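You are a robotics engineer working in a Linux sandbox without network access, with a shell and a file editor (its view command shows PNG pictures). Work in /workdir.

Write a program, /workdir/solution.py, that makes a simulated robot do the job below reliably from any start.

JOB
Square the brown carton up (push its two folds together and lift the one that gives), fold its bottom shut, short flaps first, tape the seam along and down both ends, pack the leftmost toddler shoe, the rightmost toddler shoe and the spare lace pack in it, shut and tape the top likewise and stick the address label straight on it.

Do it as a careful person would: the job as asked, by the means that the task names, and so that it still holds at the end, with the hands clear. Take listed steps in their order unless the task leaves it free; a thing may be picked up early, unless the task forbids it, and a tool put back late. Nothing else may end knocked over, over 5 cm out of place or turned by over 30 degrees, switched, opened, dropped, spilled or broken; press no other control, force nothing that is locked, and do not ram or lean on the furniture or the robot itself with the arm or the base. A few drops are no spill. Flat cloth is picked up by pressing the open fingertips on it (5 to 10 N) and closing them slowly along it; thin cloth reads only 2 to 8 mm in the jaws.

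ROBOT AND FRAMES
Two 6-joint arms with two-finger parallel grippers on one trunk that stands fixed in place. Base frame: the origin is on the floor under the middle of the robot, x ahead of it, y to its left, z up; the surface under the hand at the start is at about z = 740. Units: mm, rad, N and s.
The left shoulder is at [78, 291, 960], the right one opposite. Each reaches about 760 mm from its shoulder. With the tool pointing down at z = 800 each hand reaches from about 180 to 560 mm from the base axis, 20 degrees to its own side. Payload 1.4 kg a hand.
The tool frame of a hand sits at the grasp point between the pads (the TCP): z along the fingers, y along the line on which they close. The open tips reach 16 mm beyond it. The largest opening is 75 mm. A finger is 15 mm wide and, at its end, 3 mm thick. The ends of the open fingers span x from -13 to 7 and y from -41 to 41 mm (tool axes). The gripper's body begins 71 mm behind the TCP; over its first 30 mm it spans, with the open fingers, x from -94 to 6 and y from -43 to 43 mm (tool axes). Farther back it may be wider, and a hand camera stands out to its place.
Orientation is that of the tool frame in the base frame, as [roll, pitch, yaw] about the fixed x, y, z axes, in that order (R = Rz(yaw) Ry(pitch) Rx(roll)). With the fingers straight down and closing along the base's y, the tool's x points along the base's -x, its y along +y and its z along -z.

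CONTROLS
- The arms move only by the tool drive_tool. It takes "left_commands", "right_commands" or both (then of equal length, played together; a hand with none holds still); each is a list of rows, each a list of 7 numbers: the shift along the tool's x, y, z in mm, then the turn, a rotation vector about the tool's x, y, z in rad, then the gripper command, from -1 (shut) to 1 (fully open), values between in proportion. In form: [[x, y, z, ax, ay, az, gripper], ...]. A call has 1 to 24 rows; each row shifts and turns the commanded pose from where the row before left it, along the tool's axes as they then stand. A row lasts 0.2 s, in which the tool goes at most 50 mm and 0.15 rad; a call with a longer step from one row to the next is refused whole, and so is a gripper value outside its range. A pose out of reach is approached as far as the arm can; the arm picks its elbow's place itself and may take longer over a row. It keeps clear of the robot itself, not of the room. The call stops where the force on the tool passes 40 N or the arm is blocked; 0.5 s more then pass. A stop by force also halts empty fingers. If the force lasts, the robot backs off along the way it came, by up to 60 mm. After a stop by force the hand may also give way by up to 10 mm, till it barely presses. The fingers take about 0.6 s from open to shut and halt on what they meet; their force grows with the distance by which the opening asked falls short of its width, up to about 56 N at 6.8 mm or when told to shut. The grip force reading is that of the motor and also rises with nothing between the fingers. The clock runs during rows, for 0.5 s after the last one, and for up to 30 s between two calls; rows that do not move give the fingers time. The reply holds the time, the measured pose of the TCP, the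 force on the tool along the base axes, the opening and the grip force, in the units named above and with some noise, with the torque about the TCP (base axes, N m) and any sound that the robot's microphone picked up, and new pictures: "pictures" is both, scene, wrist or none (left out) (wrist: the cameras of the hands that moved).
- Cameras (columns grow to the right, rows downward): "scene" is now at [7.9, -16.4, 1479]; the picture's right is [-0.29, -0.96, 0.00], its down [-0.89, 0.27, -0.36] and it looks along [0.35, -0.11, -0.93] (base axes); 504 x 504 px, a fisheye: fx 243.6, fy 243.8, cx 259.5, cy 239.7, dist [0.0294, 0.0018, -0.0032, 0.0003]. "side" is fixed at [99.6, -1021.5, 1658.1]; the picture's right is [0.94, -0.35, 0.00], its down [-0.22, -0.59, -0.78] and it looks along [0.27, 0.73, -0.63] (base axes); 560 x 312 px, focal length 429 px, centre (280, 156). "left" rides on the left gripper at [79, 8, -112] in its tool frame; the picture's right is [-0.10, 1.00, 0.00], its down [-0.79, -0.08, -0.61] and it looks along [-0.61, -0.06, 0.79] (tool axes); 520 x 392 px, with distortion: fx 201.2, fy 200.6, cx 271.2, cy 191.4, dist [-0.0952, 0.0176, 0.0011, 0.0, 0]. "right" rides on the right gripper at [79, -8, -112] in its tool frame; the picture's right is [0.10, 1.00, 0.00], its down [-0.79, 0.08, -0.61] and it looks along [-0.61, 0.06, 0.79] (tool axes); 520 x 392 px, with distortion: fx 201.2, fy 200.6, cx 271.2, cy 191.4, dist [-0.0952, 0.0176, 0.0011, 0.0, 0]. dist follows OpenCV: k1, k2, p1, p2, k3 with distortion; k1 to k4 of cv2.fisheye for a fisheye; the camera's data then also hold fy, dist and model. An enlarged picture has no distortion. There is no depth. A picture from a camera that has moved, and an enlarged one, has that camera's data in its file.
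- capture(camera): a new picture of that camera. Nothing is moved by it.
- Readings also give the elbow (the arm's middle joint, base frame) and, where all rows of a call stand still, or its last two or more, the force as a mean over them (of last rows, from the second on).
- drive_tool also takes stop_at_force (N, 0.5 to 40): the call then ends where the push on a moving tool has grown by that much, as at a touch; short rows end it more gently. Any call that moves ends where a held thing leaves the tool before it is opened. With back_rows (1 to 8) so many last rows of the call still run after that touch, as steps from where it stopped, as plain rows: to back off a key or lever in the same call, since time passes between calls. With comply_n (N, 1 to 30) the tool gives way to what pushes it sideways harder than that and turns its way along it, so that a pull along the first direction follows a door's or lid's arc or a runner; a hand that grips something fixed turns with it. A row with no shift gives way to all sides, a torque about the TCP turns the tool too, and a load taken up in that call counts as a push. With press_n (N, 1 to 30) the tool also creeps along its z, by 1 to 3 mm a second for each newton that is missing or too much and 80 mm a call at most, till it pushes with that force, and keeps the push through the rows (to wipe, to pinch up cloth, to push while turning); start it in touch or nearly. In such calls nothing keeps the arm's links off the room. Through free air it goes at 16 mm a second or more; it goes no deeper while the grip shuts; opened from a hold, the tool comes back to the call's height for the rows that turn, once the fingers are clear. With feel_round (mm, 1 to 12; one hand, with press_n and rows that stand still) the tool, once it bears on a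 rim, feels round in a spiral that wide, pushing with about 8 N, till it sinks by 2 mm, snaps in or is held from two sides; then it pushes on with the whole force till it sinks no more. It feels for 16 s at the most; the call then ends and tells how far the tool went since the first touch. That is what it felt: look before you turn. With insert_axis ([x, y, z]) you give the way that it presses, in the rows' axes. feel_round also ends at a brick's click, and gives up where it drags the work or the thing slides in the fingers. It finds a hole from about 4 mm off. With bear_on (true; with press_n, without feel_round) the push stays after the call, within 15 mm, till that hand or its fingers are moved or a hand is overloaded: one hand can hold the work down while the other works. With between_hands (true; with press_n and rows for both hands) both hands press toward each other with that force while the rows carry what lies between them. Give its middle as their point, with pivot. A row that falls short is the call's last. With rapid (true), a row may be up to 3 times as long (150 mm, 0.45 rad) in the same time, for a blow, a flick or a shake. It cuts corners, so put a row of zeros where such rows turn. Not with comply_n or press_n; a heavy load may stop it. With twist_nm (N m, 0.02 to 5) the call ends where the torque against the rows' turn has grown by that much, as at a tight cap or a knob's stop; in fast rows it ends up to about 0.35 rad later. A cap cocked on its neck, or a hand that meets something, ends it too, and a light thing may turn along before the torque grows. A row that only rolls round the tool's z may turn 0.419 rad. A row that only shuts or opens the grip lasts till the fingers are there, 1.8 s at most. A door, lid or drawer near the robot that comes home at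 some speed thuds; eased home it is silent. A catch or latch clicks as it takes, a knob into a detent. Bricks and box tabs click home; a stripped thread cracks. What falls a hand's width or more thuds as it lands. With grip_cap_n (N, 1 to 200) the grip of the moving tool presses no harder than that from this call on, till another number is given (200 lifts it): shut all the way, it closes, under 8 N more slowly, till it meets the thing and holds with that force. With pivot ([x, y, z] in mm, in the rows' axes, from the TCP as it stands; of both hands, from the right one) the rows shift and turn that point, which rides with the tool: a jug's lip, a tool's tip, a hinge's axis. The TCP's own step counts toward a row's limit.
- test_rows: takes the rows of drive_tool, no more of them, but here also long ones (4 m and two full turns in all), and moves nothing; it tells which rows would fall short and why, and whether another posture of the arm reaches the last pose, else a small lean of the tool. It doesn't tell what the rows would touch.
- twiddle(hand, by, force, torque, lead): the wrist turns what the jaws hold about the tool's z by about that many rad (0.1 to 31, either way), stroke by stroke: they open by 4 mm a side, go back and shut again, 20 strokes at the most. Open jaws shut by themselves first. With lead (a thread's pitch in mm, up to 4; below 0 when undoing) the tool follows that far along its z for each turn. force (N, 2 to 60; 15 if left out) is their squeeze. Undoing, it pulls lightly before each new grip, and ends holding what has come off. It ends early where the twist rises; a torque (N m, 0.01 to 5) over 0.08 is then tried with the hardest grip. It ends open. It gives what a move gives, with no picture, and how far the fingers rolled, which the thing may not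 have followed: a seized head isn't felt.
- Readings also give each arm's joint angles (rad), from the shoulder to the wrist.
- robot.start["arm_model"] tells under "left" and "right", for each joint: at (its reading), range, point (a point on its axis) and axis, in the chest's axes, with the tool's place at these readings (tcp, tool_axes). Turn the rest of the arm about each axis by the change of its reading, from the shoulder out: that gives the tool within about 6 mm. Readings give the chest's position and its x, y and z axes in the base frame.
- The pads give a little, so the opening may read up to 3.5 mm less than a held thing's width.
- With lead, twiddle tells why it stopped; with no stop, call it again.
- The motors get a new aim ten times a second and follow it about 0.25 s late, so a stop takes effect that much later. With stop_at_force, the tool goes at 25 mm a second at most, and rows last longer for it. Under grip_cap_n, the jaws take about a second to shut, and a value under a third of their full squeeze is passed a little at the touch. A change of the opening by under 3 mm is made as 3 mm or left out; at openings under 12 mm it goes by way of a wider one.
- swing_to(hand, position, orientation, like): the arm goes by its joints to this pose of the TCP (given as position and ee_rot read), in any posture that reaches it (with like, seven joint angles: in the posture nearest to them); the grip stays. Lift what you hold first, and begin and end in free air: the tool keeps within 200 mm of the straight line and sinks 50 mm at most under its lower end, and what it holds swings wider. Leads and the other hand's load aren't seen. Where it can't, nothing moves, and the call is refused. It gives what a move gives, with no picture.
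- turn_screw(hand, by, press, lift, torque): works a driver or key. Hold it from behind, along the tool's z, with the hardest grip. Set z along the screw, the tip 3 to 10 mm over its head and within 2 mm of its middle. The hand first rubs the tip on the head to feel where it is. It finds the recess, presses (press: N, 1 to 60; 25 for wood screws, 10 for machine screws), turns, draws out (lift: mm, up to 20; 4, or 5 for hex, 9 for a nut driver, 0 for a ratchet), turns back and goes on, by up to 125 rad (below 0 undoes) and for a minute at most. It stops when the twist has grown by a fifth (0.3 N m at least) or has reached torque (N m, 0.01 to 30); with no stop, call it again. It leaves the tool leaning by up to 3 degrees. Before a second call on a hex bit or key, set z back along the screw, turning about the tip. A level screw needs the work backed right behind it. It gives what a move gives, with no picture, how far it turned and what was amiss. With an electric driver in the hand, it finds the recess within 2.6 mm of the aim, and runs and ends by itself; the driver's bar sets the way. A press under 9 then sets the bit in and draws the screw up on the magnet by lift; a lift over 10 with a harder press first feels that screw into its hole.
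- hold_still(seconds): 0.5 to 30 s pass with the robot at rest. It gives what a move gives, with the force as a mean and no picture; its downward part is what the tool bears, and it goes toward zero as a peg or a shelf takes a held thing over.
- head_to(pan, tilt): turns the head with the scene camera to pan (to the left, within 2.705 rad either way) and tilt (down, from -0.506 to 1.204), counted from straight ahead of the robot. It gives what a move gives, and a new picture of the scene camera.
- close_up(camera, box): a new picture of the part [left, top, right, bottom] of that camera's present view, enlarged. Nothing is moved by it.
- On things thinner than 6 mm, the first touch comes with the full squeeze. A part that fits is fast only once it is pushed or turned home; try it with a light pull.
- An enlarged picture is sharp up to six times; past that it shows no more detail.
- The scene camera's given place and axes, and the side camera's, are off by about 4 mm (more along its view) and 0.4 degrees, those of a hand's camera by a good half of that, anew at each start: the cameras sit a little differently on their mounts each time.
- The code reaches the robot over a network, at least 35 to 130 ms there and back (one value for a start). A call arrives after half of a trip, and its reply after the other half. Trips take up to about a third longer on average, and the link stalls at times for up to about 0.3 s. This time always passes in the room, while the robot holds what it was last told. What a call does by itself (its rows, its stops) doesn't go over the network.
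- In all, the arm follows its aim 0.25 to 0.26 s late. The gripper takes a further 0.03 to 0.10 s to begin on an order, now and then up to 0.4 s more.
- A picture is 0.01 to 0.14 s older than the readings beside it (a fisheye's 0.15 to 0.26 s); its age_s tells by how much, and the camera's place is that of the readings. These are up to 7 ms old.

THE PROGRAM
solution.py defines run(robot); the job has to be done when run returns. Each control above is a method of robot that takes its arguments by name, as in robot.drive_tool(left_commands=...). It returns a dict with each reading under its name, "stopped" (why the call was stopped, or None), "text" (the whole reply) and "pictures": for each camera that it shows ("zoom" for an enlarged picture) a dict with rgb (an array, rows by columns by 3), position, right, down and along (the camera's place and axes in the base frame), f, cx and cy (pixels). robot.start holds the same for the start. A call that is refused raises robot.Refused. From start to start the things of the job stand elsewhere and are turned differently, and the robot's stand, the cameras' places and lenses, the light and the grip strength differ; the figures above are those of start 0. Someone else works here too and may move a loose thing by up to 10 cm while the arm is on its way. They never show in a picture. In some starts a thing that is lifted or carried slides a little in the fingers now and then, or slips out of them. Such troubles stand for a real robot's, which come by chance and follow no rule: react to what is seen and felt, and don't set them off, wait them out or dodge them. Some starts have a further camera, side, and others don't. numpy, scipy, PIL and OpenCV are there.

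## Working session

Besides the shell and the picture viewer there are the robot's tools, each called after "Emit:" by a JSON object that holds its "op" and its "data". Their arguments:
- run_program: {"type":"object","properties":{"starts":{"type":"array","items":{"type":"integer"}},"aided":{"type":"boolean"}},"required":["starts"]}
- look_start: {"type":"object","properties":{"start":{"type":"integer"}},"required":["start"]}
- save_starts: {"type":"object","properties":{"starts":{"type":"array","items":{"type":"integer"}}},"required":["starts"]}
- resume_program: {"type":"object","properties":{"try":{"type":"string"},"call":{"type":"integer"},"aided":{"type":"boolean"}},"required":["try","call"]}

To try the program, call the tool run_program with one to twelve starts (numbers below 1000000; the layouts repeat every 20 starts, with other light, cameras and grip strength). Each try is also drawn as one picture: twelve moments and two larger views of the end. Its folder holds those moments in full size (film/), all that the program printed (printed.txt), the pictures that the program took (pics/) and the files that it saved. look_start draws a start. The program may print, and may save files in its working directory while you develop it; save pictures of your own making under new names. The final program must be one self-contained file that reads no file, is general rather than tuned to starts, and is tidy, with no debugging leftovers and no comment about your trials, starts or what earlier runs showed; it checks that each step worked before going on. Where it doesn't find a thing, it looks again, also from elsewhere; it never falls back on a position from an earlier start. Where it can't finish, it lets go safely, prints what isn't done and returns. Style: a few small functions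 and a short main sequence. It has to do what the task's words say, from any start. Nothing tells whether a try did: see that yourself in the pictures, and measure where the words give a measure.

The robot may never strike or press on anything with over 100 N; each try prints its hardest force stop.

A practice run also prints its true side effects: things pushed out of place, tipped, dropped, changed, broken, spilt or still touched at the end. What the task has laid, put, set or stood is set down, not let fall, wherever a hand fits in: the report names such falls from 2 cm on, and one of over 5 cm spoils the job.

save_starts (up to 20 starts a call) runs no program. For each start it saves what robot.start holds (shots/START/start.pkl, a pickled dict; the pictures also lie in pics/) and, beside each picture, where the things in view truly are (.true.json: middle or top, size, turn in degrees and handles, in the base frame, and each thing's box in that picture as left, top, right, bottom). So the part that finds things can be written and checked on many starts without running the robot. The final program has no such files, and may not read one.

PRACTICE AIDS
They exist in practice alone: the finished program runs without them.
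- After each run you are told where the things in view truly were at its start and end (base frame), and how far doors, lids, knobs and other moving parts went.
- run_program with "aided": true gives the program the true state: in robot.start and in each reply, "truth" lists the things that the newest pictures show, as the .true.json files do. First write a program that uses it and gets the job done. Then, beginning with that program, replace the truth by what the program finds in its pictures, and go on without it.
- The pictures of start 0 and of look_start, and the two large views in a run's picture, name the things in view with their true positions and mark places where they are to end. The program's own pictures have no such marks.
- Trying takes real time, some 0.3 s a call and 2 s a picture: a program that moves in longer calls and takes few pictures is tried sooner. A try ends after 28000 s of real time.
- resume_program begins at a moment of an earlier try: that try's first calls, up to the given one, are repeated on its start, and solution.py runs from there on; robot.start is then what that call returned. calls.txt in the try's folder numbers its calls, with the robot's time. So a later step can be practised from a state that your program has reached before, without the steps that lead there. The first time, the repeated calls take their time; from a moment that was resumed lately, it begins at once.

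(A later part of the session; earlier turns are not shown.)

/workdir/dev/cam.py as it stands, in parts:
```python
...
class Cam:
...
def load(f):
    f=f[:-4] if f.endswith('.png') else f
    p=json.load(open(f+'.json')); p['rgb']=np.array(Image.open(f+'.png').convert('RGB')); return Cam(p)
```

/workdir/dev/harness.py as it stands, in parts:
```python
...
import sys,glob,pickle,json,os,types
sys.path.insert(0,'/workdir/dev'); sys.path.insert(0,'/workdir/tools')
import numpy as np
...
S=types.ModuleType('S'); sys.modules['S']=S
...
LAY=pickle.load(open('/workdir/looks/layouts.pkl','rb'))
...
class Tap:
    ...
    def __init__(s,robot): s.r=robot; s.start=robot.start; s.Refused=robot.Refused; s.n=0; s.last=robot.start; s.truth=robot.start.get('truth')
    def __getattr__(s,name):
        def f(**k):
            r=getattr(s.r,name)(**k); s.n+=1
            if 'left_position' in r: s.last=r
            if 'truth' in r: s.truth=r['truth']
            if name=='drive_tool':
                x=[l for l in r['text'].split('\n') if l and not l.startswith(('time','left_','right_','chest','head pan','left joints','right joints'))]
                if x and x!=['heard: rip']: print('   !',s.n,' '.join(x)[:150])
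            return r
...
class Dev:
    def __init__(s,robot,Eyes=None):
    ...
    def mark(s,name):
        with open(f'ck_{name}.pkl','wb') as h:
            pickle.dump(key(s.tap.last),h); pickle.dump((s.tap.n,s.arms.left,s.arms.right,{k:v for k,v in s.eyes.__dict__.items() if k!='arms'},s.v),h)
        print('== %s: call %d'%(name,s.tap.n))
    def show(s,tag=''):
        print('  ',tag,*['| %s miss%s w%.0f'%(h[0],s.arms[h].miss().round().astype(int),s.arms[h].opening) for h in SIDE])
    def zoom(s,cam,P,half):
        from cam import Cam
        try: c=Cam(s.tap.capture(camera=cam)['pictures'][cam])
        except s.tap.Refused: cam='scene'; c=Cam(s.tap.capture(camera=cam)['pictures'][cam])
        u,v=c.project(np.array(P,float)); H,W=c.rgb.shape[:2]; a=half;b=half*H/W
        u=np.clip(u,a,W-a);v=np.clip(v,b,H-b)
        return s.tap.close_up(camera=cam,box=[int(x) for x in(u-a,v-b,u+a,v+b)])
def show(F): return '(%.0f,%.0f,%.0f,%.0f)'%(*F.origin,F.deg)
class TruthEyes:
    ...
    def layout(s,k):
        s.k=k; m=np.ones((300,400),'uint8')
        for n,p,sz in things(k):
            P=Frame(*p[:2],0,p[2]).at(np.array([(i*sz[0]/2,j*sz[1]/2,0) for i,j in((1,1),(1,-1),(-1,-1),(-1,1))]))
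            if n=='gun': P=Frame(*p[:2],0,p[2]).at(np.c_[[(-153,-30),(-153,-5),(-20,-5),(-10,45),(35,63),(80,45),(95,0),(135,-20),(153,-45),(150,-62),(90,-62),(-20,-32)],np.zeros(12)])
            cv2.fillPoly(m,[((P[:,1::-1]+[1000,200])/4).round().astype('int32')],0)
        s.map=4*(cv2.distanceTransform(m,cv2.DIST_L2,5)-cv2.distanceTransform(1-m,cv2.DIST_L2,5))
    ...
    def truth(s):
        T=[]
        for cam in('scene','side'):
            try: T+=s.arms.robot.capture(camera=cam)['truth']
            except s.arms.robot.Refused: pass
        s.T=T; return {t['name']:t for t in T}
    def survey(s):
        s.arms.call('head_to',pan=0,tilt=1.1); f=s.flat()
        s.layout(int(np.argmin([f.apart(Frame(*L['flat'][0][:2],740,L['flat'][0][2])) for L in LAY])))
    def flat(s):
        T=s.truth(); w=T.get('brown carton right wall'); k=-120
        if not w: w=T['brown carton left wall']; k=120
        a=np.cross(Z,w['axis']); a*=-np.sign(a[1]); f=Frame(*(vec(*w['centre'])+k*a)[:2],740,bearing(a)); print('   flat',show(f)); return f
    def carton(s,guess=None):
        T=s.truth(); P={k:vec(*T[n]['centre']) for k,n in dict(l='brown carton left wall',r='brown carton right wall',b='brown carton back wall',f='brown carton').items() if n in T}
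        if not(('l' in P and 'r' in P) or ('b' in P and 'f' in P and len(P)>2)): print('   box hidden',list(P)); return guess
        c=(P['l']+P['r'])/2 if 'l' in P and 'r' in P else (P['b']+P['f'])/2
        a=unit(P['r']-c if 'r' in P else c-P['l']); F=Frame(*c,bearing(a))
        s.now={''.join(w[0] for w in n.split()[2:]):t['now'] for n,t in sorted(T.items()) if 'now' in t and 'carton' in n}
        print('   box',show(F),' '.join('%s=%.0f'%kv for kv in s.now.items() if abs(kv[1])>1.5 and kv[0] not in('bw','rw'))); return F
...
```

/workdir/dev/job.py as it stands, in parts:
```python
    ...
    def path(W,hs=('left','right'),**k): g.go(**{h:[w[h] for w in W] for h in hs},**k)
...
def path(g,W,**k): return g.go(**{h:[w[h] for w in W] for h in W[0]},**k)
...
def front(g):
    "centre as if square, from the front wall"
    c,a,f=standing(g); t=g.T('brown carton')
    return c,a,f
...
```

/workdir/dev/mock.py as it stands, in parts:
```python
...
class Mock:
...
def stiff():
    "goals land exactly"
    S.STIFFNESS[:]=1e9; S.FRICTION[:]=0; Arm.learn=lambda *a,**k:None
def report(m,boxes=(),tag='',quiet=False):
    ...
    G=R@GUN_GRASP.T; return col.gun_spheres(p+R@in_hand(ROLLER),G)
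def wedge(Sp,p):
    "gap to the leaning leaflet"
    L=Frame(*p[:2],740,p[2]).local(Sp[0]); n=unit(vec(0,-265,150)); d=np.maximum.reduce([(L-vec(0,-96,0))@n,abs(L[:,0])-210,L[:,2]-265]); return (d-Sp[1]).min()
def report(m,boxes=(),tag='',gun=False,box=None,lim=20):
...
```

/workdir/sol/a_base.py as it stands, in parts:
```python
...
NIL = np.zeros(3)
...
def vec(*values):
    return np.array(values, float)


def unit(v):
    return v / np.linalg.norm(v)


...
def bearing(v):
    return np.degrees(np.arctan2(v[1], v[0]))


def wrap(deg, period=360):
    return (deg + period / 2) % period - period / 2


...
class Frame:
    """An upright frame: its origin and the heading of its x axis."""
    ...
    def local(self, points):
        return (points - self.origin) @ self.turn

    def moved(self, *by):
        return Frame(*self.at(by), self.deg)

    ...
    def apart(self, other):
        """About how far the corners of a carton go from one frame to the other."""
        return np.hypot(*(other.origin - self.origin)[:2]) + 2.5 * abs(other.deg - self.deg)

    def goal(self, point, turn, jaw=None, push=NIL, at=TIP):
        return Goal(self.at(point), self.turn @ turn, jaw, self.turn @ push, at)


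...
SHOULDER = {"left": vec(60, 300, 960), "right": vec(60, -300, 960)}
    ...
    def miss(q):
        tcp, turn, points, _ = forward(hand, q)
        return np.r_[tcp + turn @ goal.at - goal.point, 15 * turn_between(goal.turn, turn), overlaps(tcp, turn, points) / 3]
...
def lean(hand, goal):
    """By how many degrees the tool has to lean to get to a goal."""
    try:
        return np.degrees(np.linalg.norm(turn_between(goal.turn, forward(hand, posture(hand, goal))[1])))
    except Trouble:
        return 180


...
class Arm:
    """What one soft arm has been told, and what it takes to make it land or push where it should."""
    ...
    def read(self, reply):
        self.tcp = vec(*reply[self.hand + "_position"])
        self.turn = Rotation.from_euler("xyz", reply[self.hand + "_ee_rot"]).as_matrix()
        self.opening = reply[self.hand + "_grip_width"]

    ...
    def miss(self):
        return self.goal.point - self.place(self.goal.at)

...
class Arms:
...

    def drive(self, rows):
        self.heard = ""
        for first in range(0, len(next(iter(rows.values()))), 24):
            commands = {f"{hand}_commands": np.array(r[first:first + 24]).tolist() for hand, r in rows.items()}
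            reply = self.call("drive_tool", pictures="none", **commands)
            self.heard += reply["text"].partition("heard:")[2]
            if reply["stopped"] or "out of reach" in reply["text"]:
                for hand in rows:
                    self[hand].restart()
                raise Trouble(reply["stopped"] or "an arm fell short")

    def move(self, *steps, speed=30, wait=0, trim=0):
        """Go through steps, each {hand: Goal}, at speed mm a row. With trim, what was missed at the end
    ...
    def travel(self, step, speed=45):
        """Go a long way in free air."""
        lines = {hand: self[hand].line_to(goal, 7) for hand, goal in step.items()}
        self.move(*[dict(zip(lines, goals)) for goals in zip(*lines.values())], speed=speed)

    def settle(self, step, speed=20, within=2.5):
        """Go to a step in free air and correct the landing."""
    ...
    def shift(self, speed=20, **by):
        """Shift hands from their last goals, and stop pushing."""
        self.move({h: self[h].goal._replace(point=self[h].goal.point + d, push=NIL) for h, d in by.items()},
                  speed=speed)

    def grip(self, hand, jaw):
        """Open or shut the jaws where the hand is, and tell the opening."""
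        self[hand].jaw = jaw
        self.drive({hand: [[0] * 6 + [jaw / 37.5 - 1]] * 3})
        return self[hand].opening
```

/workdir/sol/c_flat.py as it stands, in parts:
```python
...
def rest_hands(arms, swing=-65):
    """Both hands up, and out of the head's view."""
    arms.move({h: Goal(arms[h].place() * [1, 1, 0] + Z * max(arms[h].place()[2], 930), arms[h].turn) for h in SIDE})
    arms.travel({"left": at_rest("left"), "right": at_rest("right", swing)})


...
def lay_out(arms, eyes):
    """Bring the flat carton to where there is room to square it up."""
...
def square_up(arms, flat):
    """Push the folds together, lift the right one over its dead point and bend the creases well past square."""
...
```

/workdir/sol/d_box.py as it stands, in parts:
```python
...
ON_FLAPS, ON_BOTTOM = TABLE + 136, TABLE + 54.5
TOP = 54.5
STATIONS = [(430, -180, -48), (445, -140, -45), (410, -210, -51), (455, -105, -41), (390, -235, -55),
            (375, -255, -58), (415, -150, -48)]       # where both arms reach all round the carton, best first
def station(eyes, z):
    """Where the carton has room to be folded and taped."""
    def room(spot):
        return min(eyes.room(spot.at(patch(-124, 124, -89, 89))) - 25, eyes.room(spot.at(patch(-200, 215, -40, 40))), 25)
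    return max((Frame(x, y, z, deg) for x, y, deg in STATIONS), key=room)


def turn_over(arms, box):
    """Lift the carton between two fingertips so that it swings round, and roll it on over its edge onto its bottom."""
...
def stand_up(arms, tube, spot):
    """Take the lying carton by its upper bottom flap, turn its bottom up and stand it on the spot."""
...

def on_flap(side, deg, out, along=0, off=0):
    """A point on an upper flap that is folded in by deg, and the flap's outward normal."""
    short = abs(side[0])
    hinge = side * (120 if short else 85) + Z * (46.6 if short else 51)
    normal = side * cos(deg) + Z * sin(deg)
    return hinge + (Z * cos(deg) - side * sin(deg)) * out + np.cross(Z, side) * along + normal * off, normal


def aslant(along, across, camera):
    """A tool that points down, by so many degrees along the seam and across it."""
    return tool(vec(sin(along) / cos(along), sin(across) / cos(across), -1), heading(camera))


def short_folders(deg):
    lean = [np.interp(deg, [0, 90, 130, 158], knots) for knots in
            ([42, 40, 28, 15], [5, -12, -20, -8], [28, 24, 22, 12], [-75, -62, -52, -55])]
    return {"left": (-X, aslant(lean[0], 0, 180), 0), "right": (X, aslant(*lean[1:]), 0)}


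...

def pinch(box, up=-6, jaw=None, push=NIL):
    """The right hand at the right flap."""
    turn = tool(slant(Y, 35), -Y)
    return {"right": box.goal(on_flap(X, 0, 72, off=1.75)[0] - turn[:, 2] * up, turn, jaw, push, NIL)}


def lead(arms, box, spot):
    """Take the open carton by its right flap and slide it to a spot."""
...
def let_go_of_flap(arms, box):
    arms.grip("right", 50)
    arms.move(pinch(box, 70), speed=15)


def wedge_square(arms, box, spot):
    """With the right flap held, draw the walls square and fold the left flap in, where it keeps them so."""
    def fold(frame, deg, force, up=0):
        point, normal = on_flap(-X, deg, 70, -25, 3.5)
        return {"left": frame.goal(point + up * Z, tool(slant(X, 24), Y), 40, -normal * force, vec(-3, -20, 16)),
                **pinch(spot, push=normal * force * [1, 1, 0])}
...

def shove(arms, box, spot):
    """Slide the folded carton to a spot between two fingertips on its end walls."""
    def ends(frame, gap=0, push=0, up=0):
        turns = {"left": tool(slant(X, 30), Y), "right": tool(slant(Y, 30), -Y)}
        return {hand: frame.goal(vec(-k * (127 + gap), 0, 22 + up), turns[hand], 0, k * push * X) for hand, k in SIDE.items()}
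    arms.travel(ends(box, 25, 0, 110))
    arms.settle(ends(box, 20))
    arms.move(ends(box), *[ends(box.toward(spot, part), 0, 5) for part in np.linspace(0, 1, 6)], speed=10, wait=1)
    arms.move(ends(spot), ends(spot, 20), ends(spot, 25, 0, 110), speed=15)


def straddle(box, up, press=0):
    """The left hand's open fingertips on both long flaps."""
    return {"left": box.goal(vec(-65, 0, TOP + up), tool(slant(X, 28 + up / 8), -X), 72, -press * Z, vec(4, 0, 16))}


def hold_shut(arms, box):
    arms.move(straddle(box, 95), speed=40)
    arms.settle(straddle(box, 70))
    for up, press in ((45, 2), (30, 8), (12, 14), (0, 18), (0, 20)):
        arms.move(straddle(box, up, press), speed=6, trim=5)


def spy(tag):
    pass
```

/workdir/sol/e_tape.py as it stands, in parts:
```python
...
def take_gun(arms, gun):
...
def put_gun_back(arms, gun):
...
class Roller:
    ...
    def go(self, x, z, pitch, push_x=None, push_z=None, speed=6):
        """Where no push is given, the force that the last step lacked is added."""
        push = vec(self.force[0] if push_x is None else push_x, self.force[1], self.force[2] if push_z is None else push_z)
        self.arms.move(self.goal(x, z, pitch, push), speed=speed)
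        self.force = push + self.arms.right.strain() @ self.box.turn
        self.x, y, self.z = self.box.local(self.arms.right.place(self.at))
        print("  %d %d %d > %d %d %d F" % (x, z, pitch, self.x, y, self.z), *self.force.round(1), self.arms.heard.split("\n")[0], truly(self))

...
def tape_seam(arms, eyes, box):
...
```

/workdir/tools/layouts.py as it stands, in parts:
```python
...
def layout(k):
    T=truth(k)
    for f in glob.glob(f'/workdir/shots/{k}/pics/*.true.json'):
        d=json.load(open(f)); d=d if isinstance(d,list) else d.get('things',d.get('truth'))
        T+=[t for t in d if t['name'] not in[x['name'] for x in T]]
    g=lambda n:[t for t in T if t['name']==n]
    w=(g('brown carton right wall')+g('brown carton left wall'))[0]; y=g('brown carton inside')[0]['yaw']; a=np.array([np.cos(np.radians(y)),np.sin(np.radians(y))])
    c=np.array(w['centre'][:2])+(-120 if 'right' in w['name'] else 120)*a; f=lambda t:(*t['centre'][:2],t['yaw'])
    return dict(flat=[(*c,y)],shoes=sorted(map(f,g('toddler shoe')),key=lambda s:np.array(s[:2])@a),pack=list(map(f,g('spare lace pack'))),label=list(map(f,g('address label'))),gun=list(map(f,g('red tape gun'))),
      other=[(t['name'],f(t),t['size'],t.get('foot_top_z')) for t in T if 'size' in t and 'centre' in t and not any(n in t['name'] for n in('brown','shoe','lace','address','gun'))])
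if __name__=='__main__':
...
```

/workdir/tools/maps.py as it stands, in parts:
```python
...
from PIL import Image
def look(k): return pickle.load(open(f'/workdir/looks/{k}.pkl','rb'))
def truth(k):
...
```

View /workdir/v/a.png

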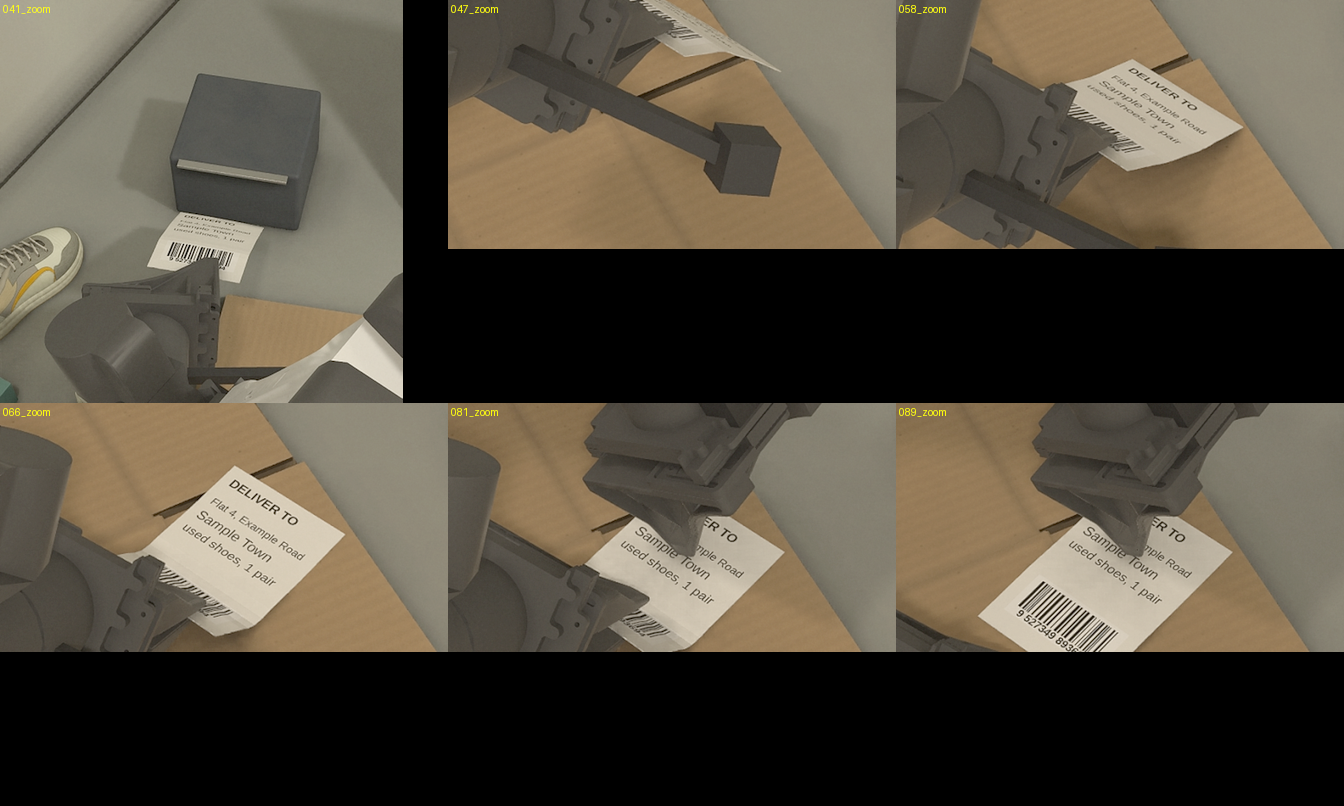

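```bash
cd /workdir
python - <<'E'
s=open('sol/a_base.py').read()
s=s.replace('def drive(self, rows):','def drive(self, rows, **options):').replace('pictures="none", **commands)','pictures="none", **commands, **options)')
s=s.replace('def grip(self, hand, jaw):','def grip(self, hand, jaw, most=200):').replace('[jaw / 37.5 - 1]] * 3})','[jaw / 37.5 - 1]] * 3}, grip_cap_n=most)')
open('sol/a_base.py','w').write(s)
s=open('sol/d_box.py').read()
a=s.index('def short_folders'); b=s.index('def pinch(')
s=s[:a]+'''# A folder tells for each angle of its flap: the hand, the flap's side, the tool's axes, its opening and the force.

def left_folder(deg):
    return "left", -X, aslant(np.interp(deg, [0, 90, 130, 158], [42, 40, 28, 15]), 0, 180), 0, 2 + deg / 40


def right_folder(deg):
    knots = [5, -12, -20, -8], [28, 24, 22, 12], [-75, -62, -52, -55]
    return "right", X, aslant(*[np.interp(deg, [0, 90, 130, 158], k) for k in knots]), 0, 2 + deg / 40


def back_folder(_):
    return "left", Y, aslant(50, -45, -170), 0, 6.5


def front_folder(_):
    return "right", -Y, aslant(0, 45, -90), 66, 6.5


def keeper(deg):
    return "right", X, aslant(4, 0, -155), 0, np.interp(deg, [80, 94], [6, 18])


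def folding(box, folders, deg, along=0, push=1, up=0):
    step = {}
    for hand, side, turn, jaw, force in (folder(deg) for folder in folders):
        point, normal = on_flap(side, deg, 66, along, 6.5)
        step[hand] = box.goal(point + up * Z, turn, jaw, -normal * force * push * np.clip(deg / 12, 0, 1))
    return step


def fold(arms, box, folders, stops, along=0):
    """Fold one flap, or two that face each other, so that the pushes cancel."""
    arms.travel(folding(box, folders, stops[0] - 4, along, 0, 60))
    arms.settle(folding(box, folders, stops[0], along, 0))
    for last, deg in zip(stops, stops[1:]):
        arms.move(*[folding(box, folders, d, along) for d in ((last + deg) / 2, deg)], speed=10, trim=8)
    spy(deg)


def let_spring(arms, box, folders, deg, along=0):
    arms.move(*[folding(box, folders, d, along, 0) for d in range(deg - 20, 20, -20)], speed=15)
    arms.move(folding(box, folders, 30, along, 0, 55))


'''+s[b:]
s=s.replace('''def straddle(''','''def shut_bottom(arms, eyes, box):
    fold(arms, box, (left_folder, right_folder), [-24, 0, 30, 60, 85, 105, 120, 140, 152, 158])
    let_spring(arms, box, (left_folder, right_folder), 158)
    box = eyes.carton(box)
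    fold(arms, box, (back_folder, front_folder), LONG_STOPS)
    let_spring(arms, box, (back_folder, front_folder), 90)


def shut_top(arms, eyes, box):
    """The goods keep the right flap from being bent well past square, so it is held down till a long flap is over it."""
    fold(arms, box, (left_folder, right_folder), [-24, 0, 30, 60, 85, 96])
    let_spring(arms, box, (left_folder, right_folder), 96)
    arms.move(folding(box, [left_folder], -20, 0, 0, 70))
    box = eyes.carton(box)
    fold(arms, box, [keeper], [30, 55, 80, 88, 94], -42)
    fold(arms, box, [left_folder], [25, 60, 85, 105, 120, 140, 152, 158], -15)
    let_spring(arms, box, [left_folder], 158, -15)
    fold(arms, box, [back_folder], LONG_STOPS, 40)
    arms.move(folding(box, [back_folder], 90, 40, 2.8), speed=6, trim=5)
    let_spring(arms, box, [keeper], 94, -42)
    fold(arms, box, [front_folder], LONG_STOPS)
    let_spring(arms, box, [front_folder], 90)
    let_spring(arms, box, [back_folder], 90, 40)


def straddle(''').replace("def on_flap(","LONG_STOPS = [-24, 0, 15, 35, 55, 75, 90]\n\n\ndef on_flap(")
s=s.replace('''    def fold(frame, deg, force, up=0):''','''    def wedge(frame, deg, force, up=0):''')
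a=s.index('    def wedge('); b=s.index('def shove'); s=s[:a]+s[a:b].replace('fold(','wedge(')+s[b:]
open('sol/d_box.py','w').write(s)
open('sol/f_pack.py','w').write('''

# ---------------------------------------------------------------- packing
# A thing's frame is on the table under its middle, with x along it.

Kind = namedtuple("Kind", "name size grip_height squeeze")
SHOE, PACK = Kind("shoe", (143, 54, 63), 30, 25), Kind("lace pack", (75, 45, 28), 21, 10)
FLOOR = -46.5


def at_thing(thing, kind, tilt, up=0, jaw=None):
    return {"left": thing.goal(Z * (kind.grip_height + up), aslant(tilt, 0, 180), jaw, NIL, NIL)}


def take(arms, thing, kind, tilt):
    arms.travel(at_thing(thing, kind, tilt, 215, 75))
    arms.settle(at_thing(thing, kind, tilt, kind.size[2] + 10))
    arms.move(at_thing(thing, kind, tilt), speed=10, trim=2)
    print("   miss", arms.left.miss())
    print("   width", arms.grip("left", 0, kind.squeeze))
    arms.left.load = NIL, 0.8
    arms.move(at_thing(thing, kind, tilt, 70), speed=15)
    arms.shift(25, left=145 * Z + 70 * unit((SHOULDER["left"] - thing.origin) * [1, 1, 0]))


def stow(arms, box, kind, tilt, x, y, up=0):
    """Lower the held thing through the middle of the opening, then aside and against the right wall."""
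    def at(x, y, up):
        return at_thing(box.moved(x, y, FLOOR), kind, tilt, up)
    arms.travel(at(25, 0, 205), 30)
    arms.settle(at(25, 0, 200))
    arms.move(at(25, 0, 165), at(x, 0, 150), at(x, 0, 74), at(x + 6, y, 72), speed=10, trim=2)
    print("   in", arms.left.miss())
    arms.move(at(x + 6, y, up - 3), speed=8, wait=1, trim=2)
    print("   down", arms.left.miss())
    spy("down")
    arms.left.load = NIL, 0
    arms.grip("left", arms.left.opening + 14)
    arms.move(at(x, y, 60), at(x, 0, 85), at(x, 0, 200), speed=15)
''')
E
cat > /tmp/t.py <<'E'
import sys; sys.path.insert(0,'/workdir/dev')
from mock import *
S.print=lambda *a:None
stiff()
class E: carton=lambda s,b:b
for st in STATIONS[:6]:
    m=Mock(); arms=Arms(m); rest_hands(arms); m.log=[]; mx={}
    aim=Arm.aim
    def a2(s,g): mx[s.hand]=max(mx.get(s.hand,(0,0)),(int(lean(s.hand,g)),m.n)); return aim(s,g)
    Arm.aim=a2
    shut_top(arms,E(),Frame(*st[:2],ON_BOTTOM,st[2])); Arm.aim=aim; report(m,tag=str(st)+str(mx))
for k,L in enumerate(LAY):
    e=TruthEyes(None); e.layout(k); st=station(e,ON_BOTTOM); P=st.moved(-75,0,FLOOR); out=[]
    for p,kind,o in [(s,SHOE,90) for s in L['shoes']]+[(L['pack'][0],PACK,0)]:
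        r=bearing(vec(*p[:2],0)-SHOULDER['left']); T=Frame(*p[:2],740,r+wrap(p[2]+o-r,180))
        out.append([int(lean('left',at_thing(T,kind,t)['left'])) for t in(10,20,28,36,44,55)])
    print(k,show(st),*out,'box',[int(lean('left',at_thing(P.moved(25,0,0),SHOE,t,200)['left'])) for t in(20,28,36,44)])
E
python /tmp/t.py
```

```text
(430, -180, -48){'left': (0, 51), 'right': (0, 49)} hands -2@20
(445, -140, -45){'left': (0, 51), 'right': (3, 12)} hands -2@20
(410, -210, -51){'left': (0, 51), 'right': (0, 49)} hands -2@20
(455, -105, -41){'left': (0, 51), 'right': (6, 12)} hands -2@20
(390, -235, -55){'left': (0, 51), 'right': (0, 49)} hands -2@20
(375, -255, -58){'left': (1, 29), 'right': (0, 49)} hands -2@20
0 (415,-150,794,-48) [0, 0, 0, 0, 0, 0] [0, 0, 0, 0, 0, 0] [22, 13, 6, 0, 0, 0] box [4, 0, 0, 0]
1 (430,-180,794,-48) [7, 0, 0, 0, 0, 0] [6, 0, 0, 0, 0, 0] [0, 0, 0, 0, 0, 0] box [11, 3, 0, 0]
2 (375,-255,794,-58) [8, 0, 0, 0, 0, 0] [4, 0, 0, 0, 0, 0] [0, 0, 0, 0, 0, 0] box [17, 9, 1, 0]
3 (430,-180,794,-48) [0, 0, 0, 0, 0, 0] [0, 0, 0, 0, 0, 0] [0, 0, 0, 0, 0, 0] box [11, 3, 0, 0]
4 (430,-180,794,-48) [24, 15, 8, 1, 0, 0] [15, 6, 0, 0, 0, 0] [0, 0, 0, 0, 0, 0] box [11, 3, 0, 0]
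5 (375,-255,794,-58) [13, 3, 0, 0, 0, 0] [10, 0, 0, 0, 0, 0] [5, 0, 0, 0, 0, 0] box [17, 9, 1, 0]
6 (410,-210,794,-51) [12, 2, 0, 0, 0, 0] [0, 0, 0, 0, 0, 0] [0, 0, 0, 0, 0, 0] box [13, 5, 0, 0]
7 (430,-180,794,-48) [12, 2, 0, 0, 0, 0] [6, 0, 0, 0, 0, 0] [30, 21, 14, 6, 0, 0] box [11, 3, 0, 0]
8 (375,-255,794,-58) [33, 24, 16, 9, 1, 0] [25, 15, 8, 0, 0, 0] [0, 0, 0, 0, 0, 0] box [17, 9, 1, 0]
9 (410,-210,794,-51) [46, 37, 31, 24, 18, 9] [28, 21, 16, 10, 5, 0] [7, 4, 2, 0, 0, 0] box [13, 5, 0, 0]
10 (455,-105,794,-41) [0, 0, 0, 0, 0, 0] [0, 0, 0, 0, 0, 0] [0, 0, 0, 0, 0, 0] box [2, 0, 0, 0]
11 (390,-235,794,-55) [29, 19, 12, 5, 0, 0] [20, 11, 4, 0, 0, 0] [0, 0, 0, 0, 0, 0] box [15, 7, 0, 0]
12 (430,-180,794,-48) [55, 48, 42, 37, 32, 26] [33, 24, 17, 10, 4, 0] [12, 8, 5, 2, 0, 0] box [11, 3, 0, 0]
13 (455,-105,794,-41) [0, 0, 0, 0, 0, 0] [0, 0, 0, 0, 0, 0] [9, 12, 15, 16, 18, 24] box [2, 0, 0, 0]
14 (455,-105,794,-41) [0, 0, 0, 0, 0, 0] [0, 0, 0, 0, 0, 0] [0, 0, 0, 0, 0, 0] box [2, 0, 0, 0]
15 (430,-180,794,-48) [2, 0, 0, 0, 0, 0] [7, 0, 0, 0, 0, 0] [0, 0, 0, 0, 0, 0] box [11, 3, 0, 0]
16 (455,-105,794,-41) [0, 0, 0, 0, 0, 0] [0, 0, 0, 0, 0, 0] [0, 0, 0, 0, 0, 0] box [2, 0, 0, 0]
17 (430,-180,794,-48) [0, 0, 0, 0, 0, 0] [0, 0, 0, 0, 0, 0] [0, 0, 0, 0, 0, 0] box [11, 3, 0, 0]
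18 (455,-105,794,-41) [0, 0, 0, 0, 0, 0] [0, 0, 0, 0, 0, 0] [0, 0, 0, 0, 0, 0] box [2, 0, 0, 0]
19 (445,-140,794,-45) [0, 0, 0, 0, 0, 0] [0, 0, 0, 0, 0, 0] [0, 0, 0, 0, 0, 0] box [6, 0, 0, 0]
```

```bash
cd /workdir && grep -n -B2 -A22 "def run" runs/062_start8/solution.py | head -50; sed -i 's/aslant(4, 0, -155)/aslant(4, 0, -147)/' sol/d_box.py && python /tmp/t.py | head -2
```

```text
1-import sys; sys.path.insert(0,'/workdir/dev')
2-from harness import *
3:def run(robot):
4-    d=Dev(robot); arms,eyes=d.arms,d.eyes
5-    def spy(tag):
6-        d.show(tag); eyes.carton()
7-    S.spy=spy
8-    spot=station(eyes,ON_FLAPS); box=eyes.carton()
9-    lead(arms,box,spot); box=eyes.carton(spot); wedge_square(arms,box,spot); let_go_of_flap(arms,spot); box=eyes.carton(spot); d.mark('wedge')
10-    fold_pair(arms,box,short_folders,[0,30,60,85,105,120,140,152,158],lambda a:2+a/40); box=eyes.carton(box); d.mark('short')
11-    fold_pair(arms,box,long_folders,[0,15,35,55,75,90],lambda a:6.5); box=eyes.carton(box); d.mark('long')
(430, -180, -48){'left': (0, 51), 'right': (1, 12)} hands 0@45
(445, -140, -45){'left': (0, 51), 'right': (4, 12)} hands 0@45
```

```bash
cd /workdir && cat > dev/full.py <<'E'
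from harness import *
def stages(d):
    arms,eyes,v=d.arms,d.eyes,d.v
    def see(z=None):
        v['box']=eyes.carton(v.get('box')); v['box'].__init__(*v['box'].origin[:2],z or v['box'].origin[2],wrap(v['box'].deg+55,180)-55); return v['box']
    def gun(): g=LAY[eyes.k]['gun']; return Frame(*g[0][:2],769,g[0][2])
    def flat(): rest_hands(arms); eyes.survey(); v['flat']=lay_out(arms,eyes)
    def square(): square_up(arms,v['flat']); rest_hands(arms)
    def stand(): stand_up(arms,eyes.carton(),station(eyes,ON_FLAPS)); rest_hands(arms)
    def wedge():
        spot=station(eyes,ON_FLAPS); lead(arms,see(),spot); wedge_square(arms,eyes.carton(spot),spot); let_go_of_flap(arms,spot)
    def bottom(): shut_bottom(arms,eyes,see())
    def centre():
        box=see(); spot=station(eyes,box.origin[2])
        if box.apart(spot)>20: shove(arms,box,spot)
    def tape():
        box=see(); take_gun(arms,gun()); hold_shut(arms,box); tape_seam(arms,eyes,box); put_gun_back(arms,gun()); rest_hands(arms); d.zoom('scene',see().origin,75)
    def flip(): turn_over(arms,see()); rest_hands(arms)
    def pack(i):
        def f():
            L=LAY[eyes.k]; p,kind,o=([(s,SHOE,90) for s in L['shoes']]+[(L['pack'][0],PACK,0)])[i]
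            r=bearing(vec(*p[:2],0)-SHOULDER['left']); T=Frame(*p[:2],740,r+wrap(p[2]+o-r,180))
            tilt=next((t for t in((28,36,44) if i<2 else(40,44)) if lean('left',at_thing(T,kind,t)['left'])<4),44); box=see(ON_BOTTOM)
            take(arms,T,kind,tilt); stow(arms,box,kind,tilt,*((45,36),(45,-36),(72,0,42))[i]); rest_hands(arms)
            box=see(ON_BOTTOM); print([(box.local(vec(*t['centre'])).round().tolist(),t['tilt'],t['foot_top_z'][1]) for t in eyes.T if 'shoe' in t['name'] or 'pack' in t['name']][:3])
        return f
    def back(): spot=station(eyes,ON_BOTTOM); lead(arms,see(ON_BOTTOM),spot); let_go_of_flap(arms,spot); rest_hands(arms); d.zoom('scene',see().origin,60)
    def top():
        c=eyes.carton; eyes.carton=lambda b:(lambda F:Frame(*F.origin[:2],ON_BOTTOM,wrap(F.deg+55,180)-55))(c(b))
        try: shut_top(arms,eyes,see(ON_BOTTOM))
        finally: del eyes.carton
    return [('flat',flat),('square',square),('stand',stand),('wedge',wedge),('bottom',bottom),('centre',centre),('tape',tape),('flip',flip),('p0',pack(0)),('p1',pack(1)),('p2',pack(2)),('back',back),('top',top),('centre2',centre),('tape2',tape)]
def go(d,until=None):
    st=stages(d)
    for i in range(d.v.get('next',0),len(st)):
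        st[i][1](); d.v['next']=i+1; d.mark(st[i][0])
        if st[i][0]==until: break
E
python - <<'E'
s=open('sol/e_tape.py').read()
s=s.replace('''        print("  %d %d %d >''','''        log("  %d %d %d >''')
open('sol/e_tape.py','w').write(s)
open('sol/d_box.py','a').write('''

def log(*words):
    print(*words, file=open("log.txt", "a"))
''')
h=open('dev/harness.py').read()
h=h.replace("if x and x!=['heard: rip']:","if x and x[0].replace(', rip','')!='heard: rip':")
open('dev/harness.py','w').write(h)
E
cat > solution.py <<'E'
import sys; sys.path.insert(0,'/workdir/dev')
from full import *
def run(robot):
    d=Dev(robot)
    def spy(tag):
        if d.v.get('next',0)>=7:
            print(tag,end=''); d.eyes.carton()
            if d.v['next'] in(8,9,10,12): d.zoom('side',d.v['box'].origin+60*Z,60)
    S.spy=spy
    go(d)
E
```

```text
(no output)
```

Emit:
{"op": "run_program", "data": {"starts": [8], "aided": true}}

```text
start 8: the program crashed; ended at 6 s after 5 calls; force stops 0; side effects: none; picture: runs/079_start8/film.png
truly, at the start (base frame, mm): toddler shoe middle [606.0, -82.0, 771.0], turned -146.0 degrees; brown carton inside top [330.0, -186.0, 828.0], turned -149.0 degrees; toddler shoe middle [529.0, -128.0, 771.0], turned -152.0 degrees; spare lace pack middle [454.0, -3.0, 754.0], turned -85.0 degrees; address label middle [647.0, -244.0, 815.0], turned -149.0 degrees; brown carton back wall middle [208.0, -313.0, 752.0], turned to 178.0 degrees (shut 90.0, open 0.0); brown carton left wall middle [383.0, -206.0, 749.0], turned to 2.0 degrees (shut 90.0, open 0.0); brown carton front top flap middle [402.0, -304.0, 742.0], turned to 0.0 degrees (shut 90.0, open 0.0); brown carton front bottom flap middle [304.0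, -144.0, 742.0], turned to 0.0 degrees (shut 90.0, open 0.0); brown carton back top flap middle [257.0, -393.0, 752.0], turned to 0.0 degrees (shut 90.0, open 0.0); brown carton back bottom flap middle [160.0, -233.0, 752.0], turned to 0.0 degrees (shut 90.0, open 0.0); brown carton left top flap middle [430.0, -283.0, 749.0], turned to 0.0 degrees (shut 90.0, open 0.0); brown carton left bottom flap middle [337.0, -129.0, 749.0], turned to 0.0 degrees (shut 90.0, open 0.0); label feeder middle [660.0, -266.0, 777.0], turned -149.0 degrees; carton leaflet middle [504.0, -634.0, 873.0], turned -149.0 degrees; red tape gun middle [59.0, -609.0, 769.0], turned 31.0 degrees
truly, at the end (base frame, mm): toddler shoe middle [606.0, -82.0, 771.0], turned -146.0 degrees; brown carton inside top [330.0, -186.0, 828.0], turned -149.0 degrees; toddler shoe middle [529.0, -128.0, 771.0], turned -152.0 degrees; spare lace pack middle [454.0, -3.0, 754.0], turned -85.0 degrees; address label middle [647.0, -244.0, 815.0], turned -149.0 degrees; red tape gun middle [59.0, -609.0, 769.0], turned 31.0 degrees; brown carton back top flap middle [257.0, -393.0, 752.0], turned to 0.0 degrees (shut 90.0, open 0.0); brown carton back wall middle [208.0, -313.0, 752.0], turned to 178.0 degrees (shut 90.0, open 0.0); brown carton back bottom flap middle [160.0, -233.0, 752.0], turned to 0.0 degrees (shut 90.0, open 0.0); carton leaflet middle [504.0, -634.0, 873.0], turned -149.0 degrees; brown carton front top flap middle [402.0, -304.0, 742.0], turned to 0.0 degrees (shut 90.0, open 0.0); brown carton left top flap middle [430.0, -283.0, 749.0], turned to 0.0 degrees (shut 90.0, open 0.0)
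truly, parts that move: brown carton back wall turns from 90 (shut) to 0 (open) degrees: 178 at the start, 178 to 178 on the way, 178 at the end; brown carton left wall turns from 90 (shut) to 0 (open) degrees: 2 at the start, 2 to 2 on the way, 2 at the end; brown carton front top flap turns from 90 (shut) to 0 (open) degrees: 0 at the start, 0 to 0 on the way, 0 at the end; brown carton front bottom flap turns from 90 (shut) to 0 (open) degrees: 0 at the start, 0 to 0 on the way, 0 at the end; brown carton back top flap turns from 90 (shut) to 0 (open) degrees: 0 at the start, 0 to 0 on the way, 0 at the end; brown carton back bottom flap turns from 90 (shut) to 0 (open) degrees: 0 at the start, 0 to 0 on the way, 0 at the end; brown carton left top flap turns from 90 (shut) to 0 (open) degrees: 0 at the start, 0 to 0 on the way, 0 at the end; brown carton left bottom flap turns from 90 (shut) to 0 (open) degrees: 0 at the start, 0 to 0 on the way, 0 at the end
Traceback (most recent call last):
  File "solution.py", line 10, in run
    go(d)
    ~~^^^
  File "/workdir/dev/full.py", line 36, in go
    st[i][1](); d.v['next']=i+1; d.mark(st[i][0])
    ~~~~~~~~^^
  File "/workdir/dev/full.py", line 7, in flat
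    def flat(): rest_hands(arms); eyes.survey(); v['flat']=lay_out(arms,eyes)
                                  ~~~~~~~~~~~^^
  File "/workdir/dev/harness.py", line 77, in survey
    s.arms.call('head_to',pan=0,tilt=1.1); f=s.flat()
                                             ~~~~~~^^
  File "/workdir/dev/harness.py", line 81, in flat
    if not w: w=T['brown carton left wall']; k=120
                ~^^^^^^^^^^^^^^^^^^^^^^^^^^
KeyError: 'brown carton left wall'
```

```bash
cd /workdir && python - <<'E'
h=open('dev/harness.py').read()
h=h.replace("""T=s.truth(); w=T.get('brown carton right wall'); k=-120
        if not w: w=T['brown carton left wall']; k=120""","""T=s.truth(); w,k=[(T['brown carton %s wall'%n],k) for n,k in(('right',-120),('left',120),('back',-85)) if 'brown carton %s wall'%n in T][0]""")
open('dev/harness.py','w').write(h)
E
```

```text
(no output)
```

Emit:
{"op": "run_program", "data": {"starts": [8], "aided": true}}

```text
start 8: the program crashed; ended at 107 s after 46 calls; force stops 0; side effects: none; picture: runs/080_start8/film.png
truly, at the start (base frame, mm): toddler shoe middle [606.0, -82.0, 771.0], turned -146.0 degrees; brown carton inside top [330.0, -186.0, 828.0], turned -149.0 degrees; toddler shoe middle [529.0, -128.0, 771.0], turned -152.0 degrees; spare lace pack middle [454.0, -3.0, 754.0], turned -85.0 degrees; address label middle [647.0, -244.0, 815.0], turned -149.0 degrees; brown carton back wall middle [208.0, -313.0, 752.0], turned to 178.0 degrees (shut 90.0, open 0.0); brown carton left wall middle [383.0, -206.0, 749.0], turned to 2.0 degrees (shut 90.0, open 0.0); brown carton front top flap middle [402.0, -304.0, 742.0], turned to 0.0 degrees (shut 90.0, open 0.0); brown carton front bottom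 flap middle [304.0, -144.0, 742.0], turned to 0.0 degrees (shut 90.0, open 0.0); brown carton back top flap middle [257.0, -393.0, 752.0], turned to 0.0 degrees (shut 90.0, open 0.0); brown carton back bottom flap middle [160.0, -233.0, 752.0], turned to 0.0 degrees (shut 90.0, open 0.0); brown carton left top flap middle [430.0, -283.0, 749.0], turned to 0.0 degrees (shut 90.0, open 0.0); brown carton left bottom flap middle [337.0, -129.0, 749.0], turned to 0.0 degrees (shut 90.0, open 0.0); label feeder middle [660.0, -266.0, 777.0], turned -149.0 degrees; carton leaflet middle [504.0, -634.0, 873.0], turned -149.0 degrees; red tape gun middle [59.0, -609.0, 769.0], turned 31.0 degrees
truly, at the end (base frame, mm): brown carton middle [311.0, -235.0, 742.0], turned -93.0 degrees; toddler shoe middle [606.0, -82.0, 771.0], turned -146.0 degrees; toddler shoe middle [529.0, -128.0, 771.0], turned -152.0 degrees; spare lace pack middle [454.0, -3.0, 754.0], turned -85.0 degrees; address label middle [647.0, -244.0, 815.0], turned -149.0 degrees; brown carton right bottom flap middle [216.0, -359.0, 828.0], turned to -0.0 degrees (shut 90.0, open 0.0); brown carton right wall middle [305.0, -363.0, 828.0], turned to 85.8 degrees (shut 90.0, open 0.0); brown carton back bottom flap middle [217.0, -244.0, 915.0], turned to 0.0 degrees (shut 90.0, open 0.0); red tape gun middle [59.0, -609.0, 769.0], turned 31.0 degrees; brown carton back wall middle [311.0, -248.0, 915.0], turned to 94.2 degrees (shut 90.0, open 0.0); brown carton right top flap middle [395.0, -367.0, 828.0], turned to -0.1 degrees (shut 90.0, open 0.0); brown carton back top flap middle [404.0, -252.0, 915.0], turned to 0.5 degrees (shut 90.0, open 0.0); brown carton front bottom flap middle [217.0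, -231.0, 742.0], turned to 0.3 degrees (shut 90.0, open 0.0); carton leaflet middle [504.0, -634.0, 873.0], turned -149.0 degrees; brown carton left bottom flap middle [226.0, -116.0, 829.0], turned to 0.2 degrees (shut 90.0, open 0.0)
truly, parts that move: brown carton back wall turns from 90 (shut) to 0 (open) degrees: 178 at the start, 45 to 178 on the way, 94.2 at the end; brown carton left wall turns from 90 (shut) to 0 (open) degrees: 2 at the start, 2 to 135 on the way, 85.8 at the end; brown carton front top flap turns from 90 (shut) to 0 (open) degrees: 0 at the start, 0 to 1.1 on the way, 1 at the end; brown carton front bottom flap turns from 90 (shut) to 0 (open) degrees: 0 at the start, 0 to 0.3 on the way, 0.3 at the end; brown carton back top flap turns from 90 (shut) to 0 (open) degrees: 0 at the start, 0 to 0.5 on the way, 0.5 at the end; brown carton back bottom flap turns from 90 (shut) to 0 (open) degrees: 0 at the start, 0 to 0 on the way, 0 at the end; brown carton left top flap turns from 90 (shut) to 0 (open) degrees: 0 at the start, 0 to 0.1 on the way, 0.1 at the end; brown carton left bottom flap turns from 90 (shut) to 0 (open) degrees: 0 at the start, 0 to 0.4 on the way, 0.2 at the end
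   flat (280,-269,740,-149)
   flat (280,-269,740,-149)
   flat (280,-269,740,-149)
   flat (302,-294,740,-117)
   flat (313,-321,740,-89)
== flat: call 28
== square: call 44
   box hidden ['r', 'b']
Traceback (most recent call last):
  File "solution.py", line 10, in run
    go(d)
    ~~^^^
  File "/workdir/dev/full.py", line 36, in go
    st[i][1](); d.v['next']=i+1; d.mark(st[i][0])
    ~~~~~~~~^^
  File "/workdir/dev/full.py", line 9, in stand
    def stand(): stand_up(arms,eyes.carton(),station(eyes,ON_FLAPS)); rest_hands(arms)
                 ~~~~~~~~^^^^^^^^^^^^^^^^^^^^^^^^^^^^^^^^^^^^^^^^^^^
  File "/workdir/sol/d_box.py", line 45, in stand_up
    arms.travel(hold(tube, 0, 35, 55, 70, 62))
                ~~~~^^^^^^^^^^^^^^^^^^^^^^^^^
  File "/workdir/sol/d_box.py", line 43, in hold
    return {"left": Frame(*frame.origin[:2], height, frame.deg).goal(
                           ^^^^^^^^^^^^
AttributeError: 'NoneType' object has no attribute 'origin'
```

```bash
cd /workdir && for d in runs/04[4-6]* runs/07[2-9]* runs/080*; do echo $d $(find $d -type f -printf '%TH:%TM:%TS\n' | sort | sed -n '1p;$p' | cut -c1-8) $(tail -1 $d/calls.txt | cut -c1-14) $(ls $d/pics/*.png 2>/dev/null| wc -l); done | tail -32
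```

```text
runs/044_start0 00:00:00 15:20:16 7 6.6 s head_t 0
runs/045_start1 00:00:00 15:21:43 6 3.1 s captur 0
runs/045_start10 00:00:00 15:22:00 6 4.1 s captur 0
runs/045_start2 00:00:00 15:22:00 6 4.5 s captur 0
runs/045_start3 00:00:00 15:22:14 6 3.9 s captur 0
runs/045_start4 00:00:00 15:21:57 6 3.5 s captur 0
runs/045_start5 00:00:00 15:21:41 6 4.2 s captur 0
runs/045_start6 00:00:00 15:21:41 6 3.5 s captur 0
runs/045_start7 00:00:00 15:22:12 6 3.4 s captur 0
runs/045_start8 00:00:00 15:21:42 6 3.2 s captur 0
runs/045_start9 00:00:00 15:22:00 6 3.4 s captur 0
runs/046_start11 00:00:00 15:22:47 6 2.7 s captur 0
runs/046_start12 00:00:00 15:23:20 6 3.4 s captur 0
runs/046_start13 00:00:00 15:22:47 6 4.0 s captur 0
runs/046_start14 00:00:00 15:23:04 6 3.8 s captur 0
runs/046_start15 00:00:00 15:22:49 6 3.7 s captur 0
runs/046_start16 00:00:00 15:23:06 6 3.1 s captur 0
runs/046_start17 00:00:00 15:23:19 6 3.6 s captur 0
runs/046_start18 00:00:00 15:22:46 6 4.3 s captur 0
runs/046_start19 00:00:00 15:23:05 6 3.3 s captur 0
runs/046_start20 00:00:00 15:23:02 6 3.3 s captur 0
runs/072_start8 00:00:00 22:34:35 264 355.8 s dr 17
runs/073_start8 00:00:00 22:35:46 269 355.7 s cl 6
runs/074_start8 00:00:00 22:41:32 277 364.6 s ca 7
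runs/075_start8 00:00:00 22:49:19 327 435.8 s dr 42
runs/076_start3 00:00:00 22:51:59 13 11.6 s capt 12
runs/077_start3 00:00:00 22:53:27 40 28.9 s clos 21
runs/078_start3 00:00:00 22:56:17 86 60.4 s clos 37
runs/079_start8 00:00:00 22:58:50 5 5.8 s captur 7
runs/080_start8 00:00:00 23:02:14 46 107.3 s cap 17
```

```bash
cd /workdir
cat > /tmp/t.py <<'E'
import sys; sys.path.insert(0,'/workdir/dev')
from harness import *
from cam import Cam
from PIL import Image
T=[]
for k in range(20):
    L=pickle.load(open(f'/workdir/looks/{k}.pkl','rb')); c=Cam(L['park']['pictures']['scene']); t=c.top(740,-60,900,-800,560,4.5).copy(); cv2.putText(t,str(k),(2,14),0,.5,(255,255,0)); T.append(t)
Image.fromarray(np.vstack([np.hstack(T[i:i+5]) for i in range(0,20,5)])).save('/workdir/v/a.png')
for n in('zl','zr','zg'): p=L[n]['pictures']['zoom']; print(n,p['f'],p['along'],p['rgb'].shape,[k for k in p])
E
python /tmp/t.py
```

```text
zl 617.5 [ 0.5  0.  -0.9] (504, 504, 3) ['position', 'right', 'down', 'along', 'f', 'cx', 'cy', 'age_s', 'rgb']
zr 578.7 [ 0.5  0.  -0.9] (504, 504, 3) ['position', 'right', 'down', 'along', 'f', 'cx', 'cy', 'age_s', 'rgb']
zg 431.7 [ 0.5  0.  -0.9] (504, 504, 3) ['position', 'right', 'down', 'along', 'f', 'cx', 'cy', 'age_s', 'rgb']
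```

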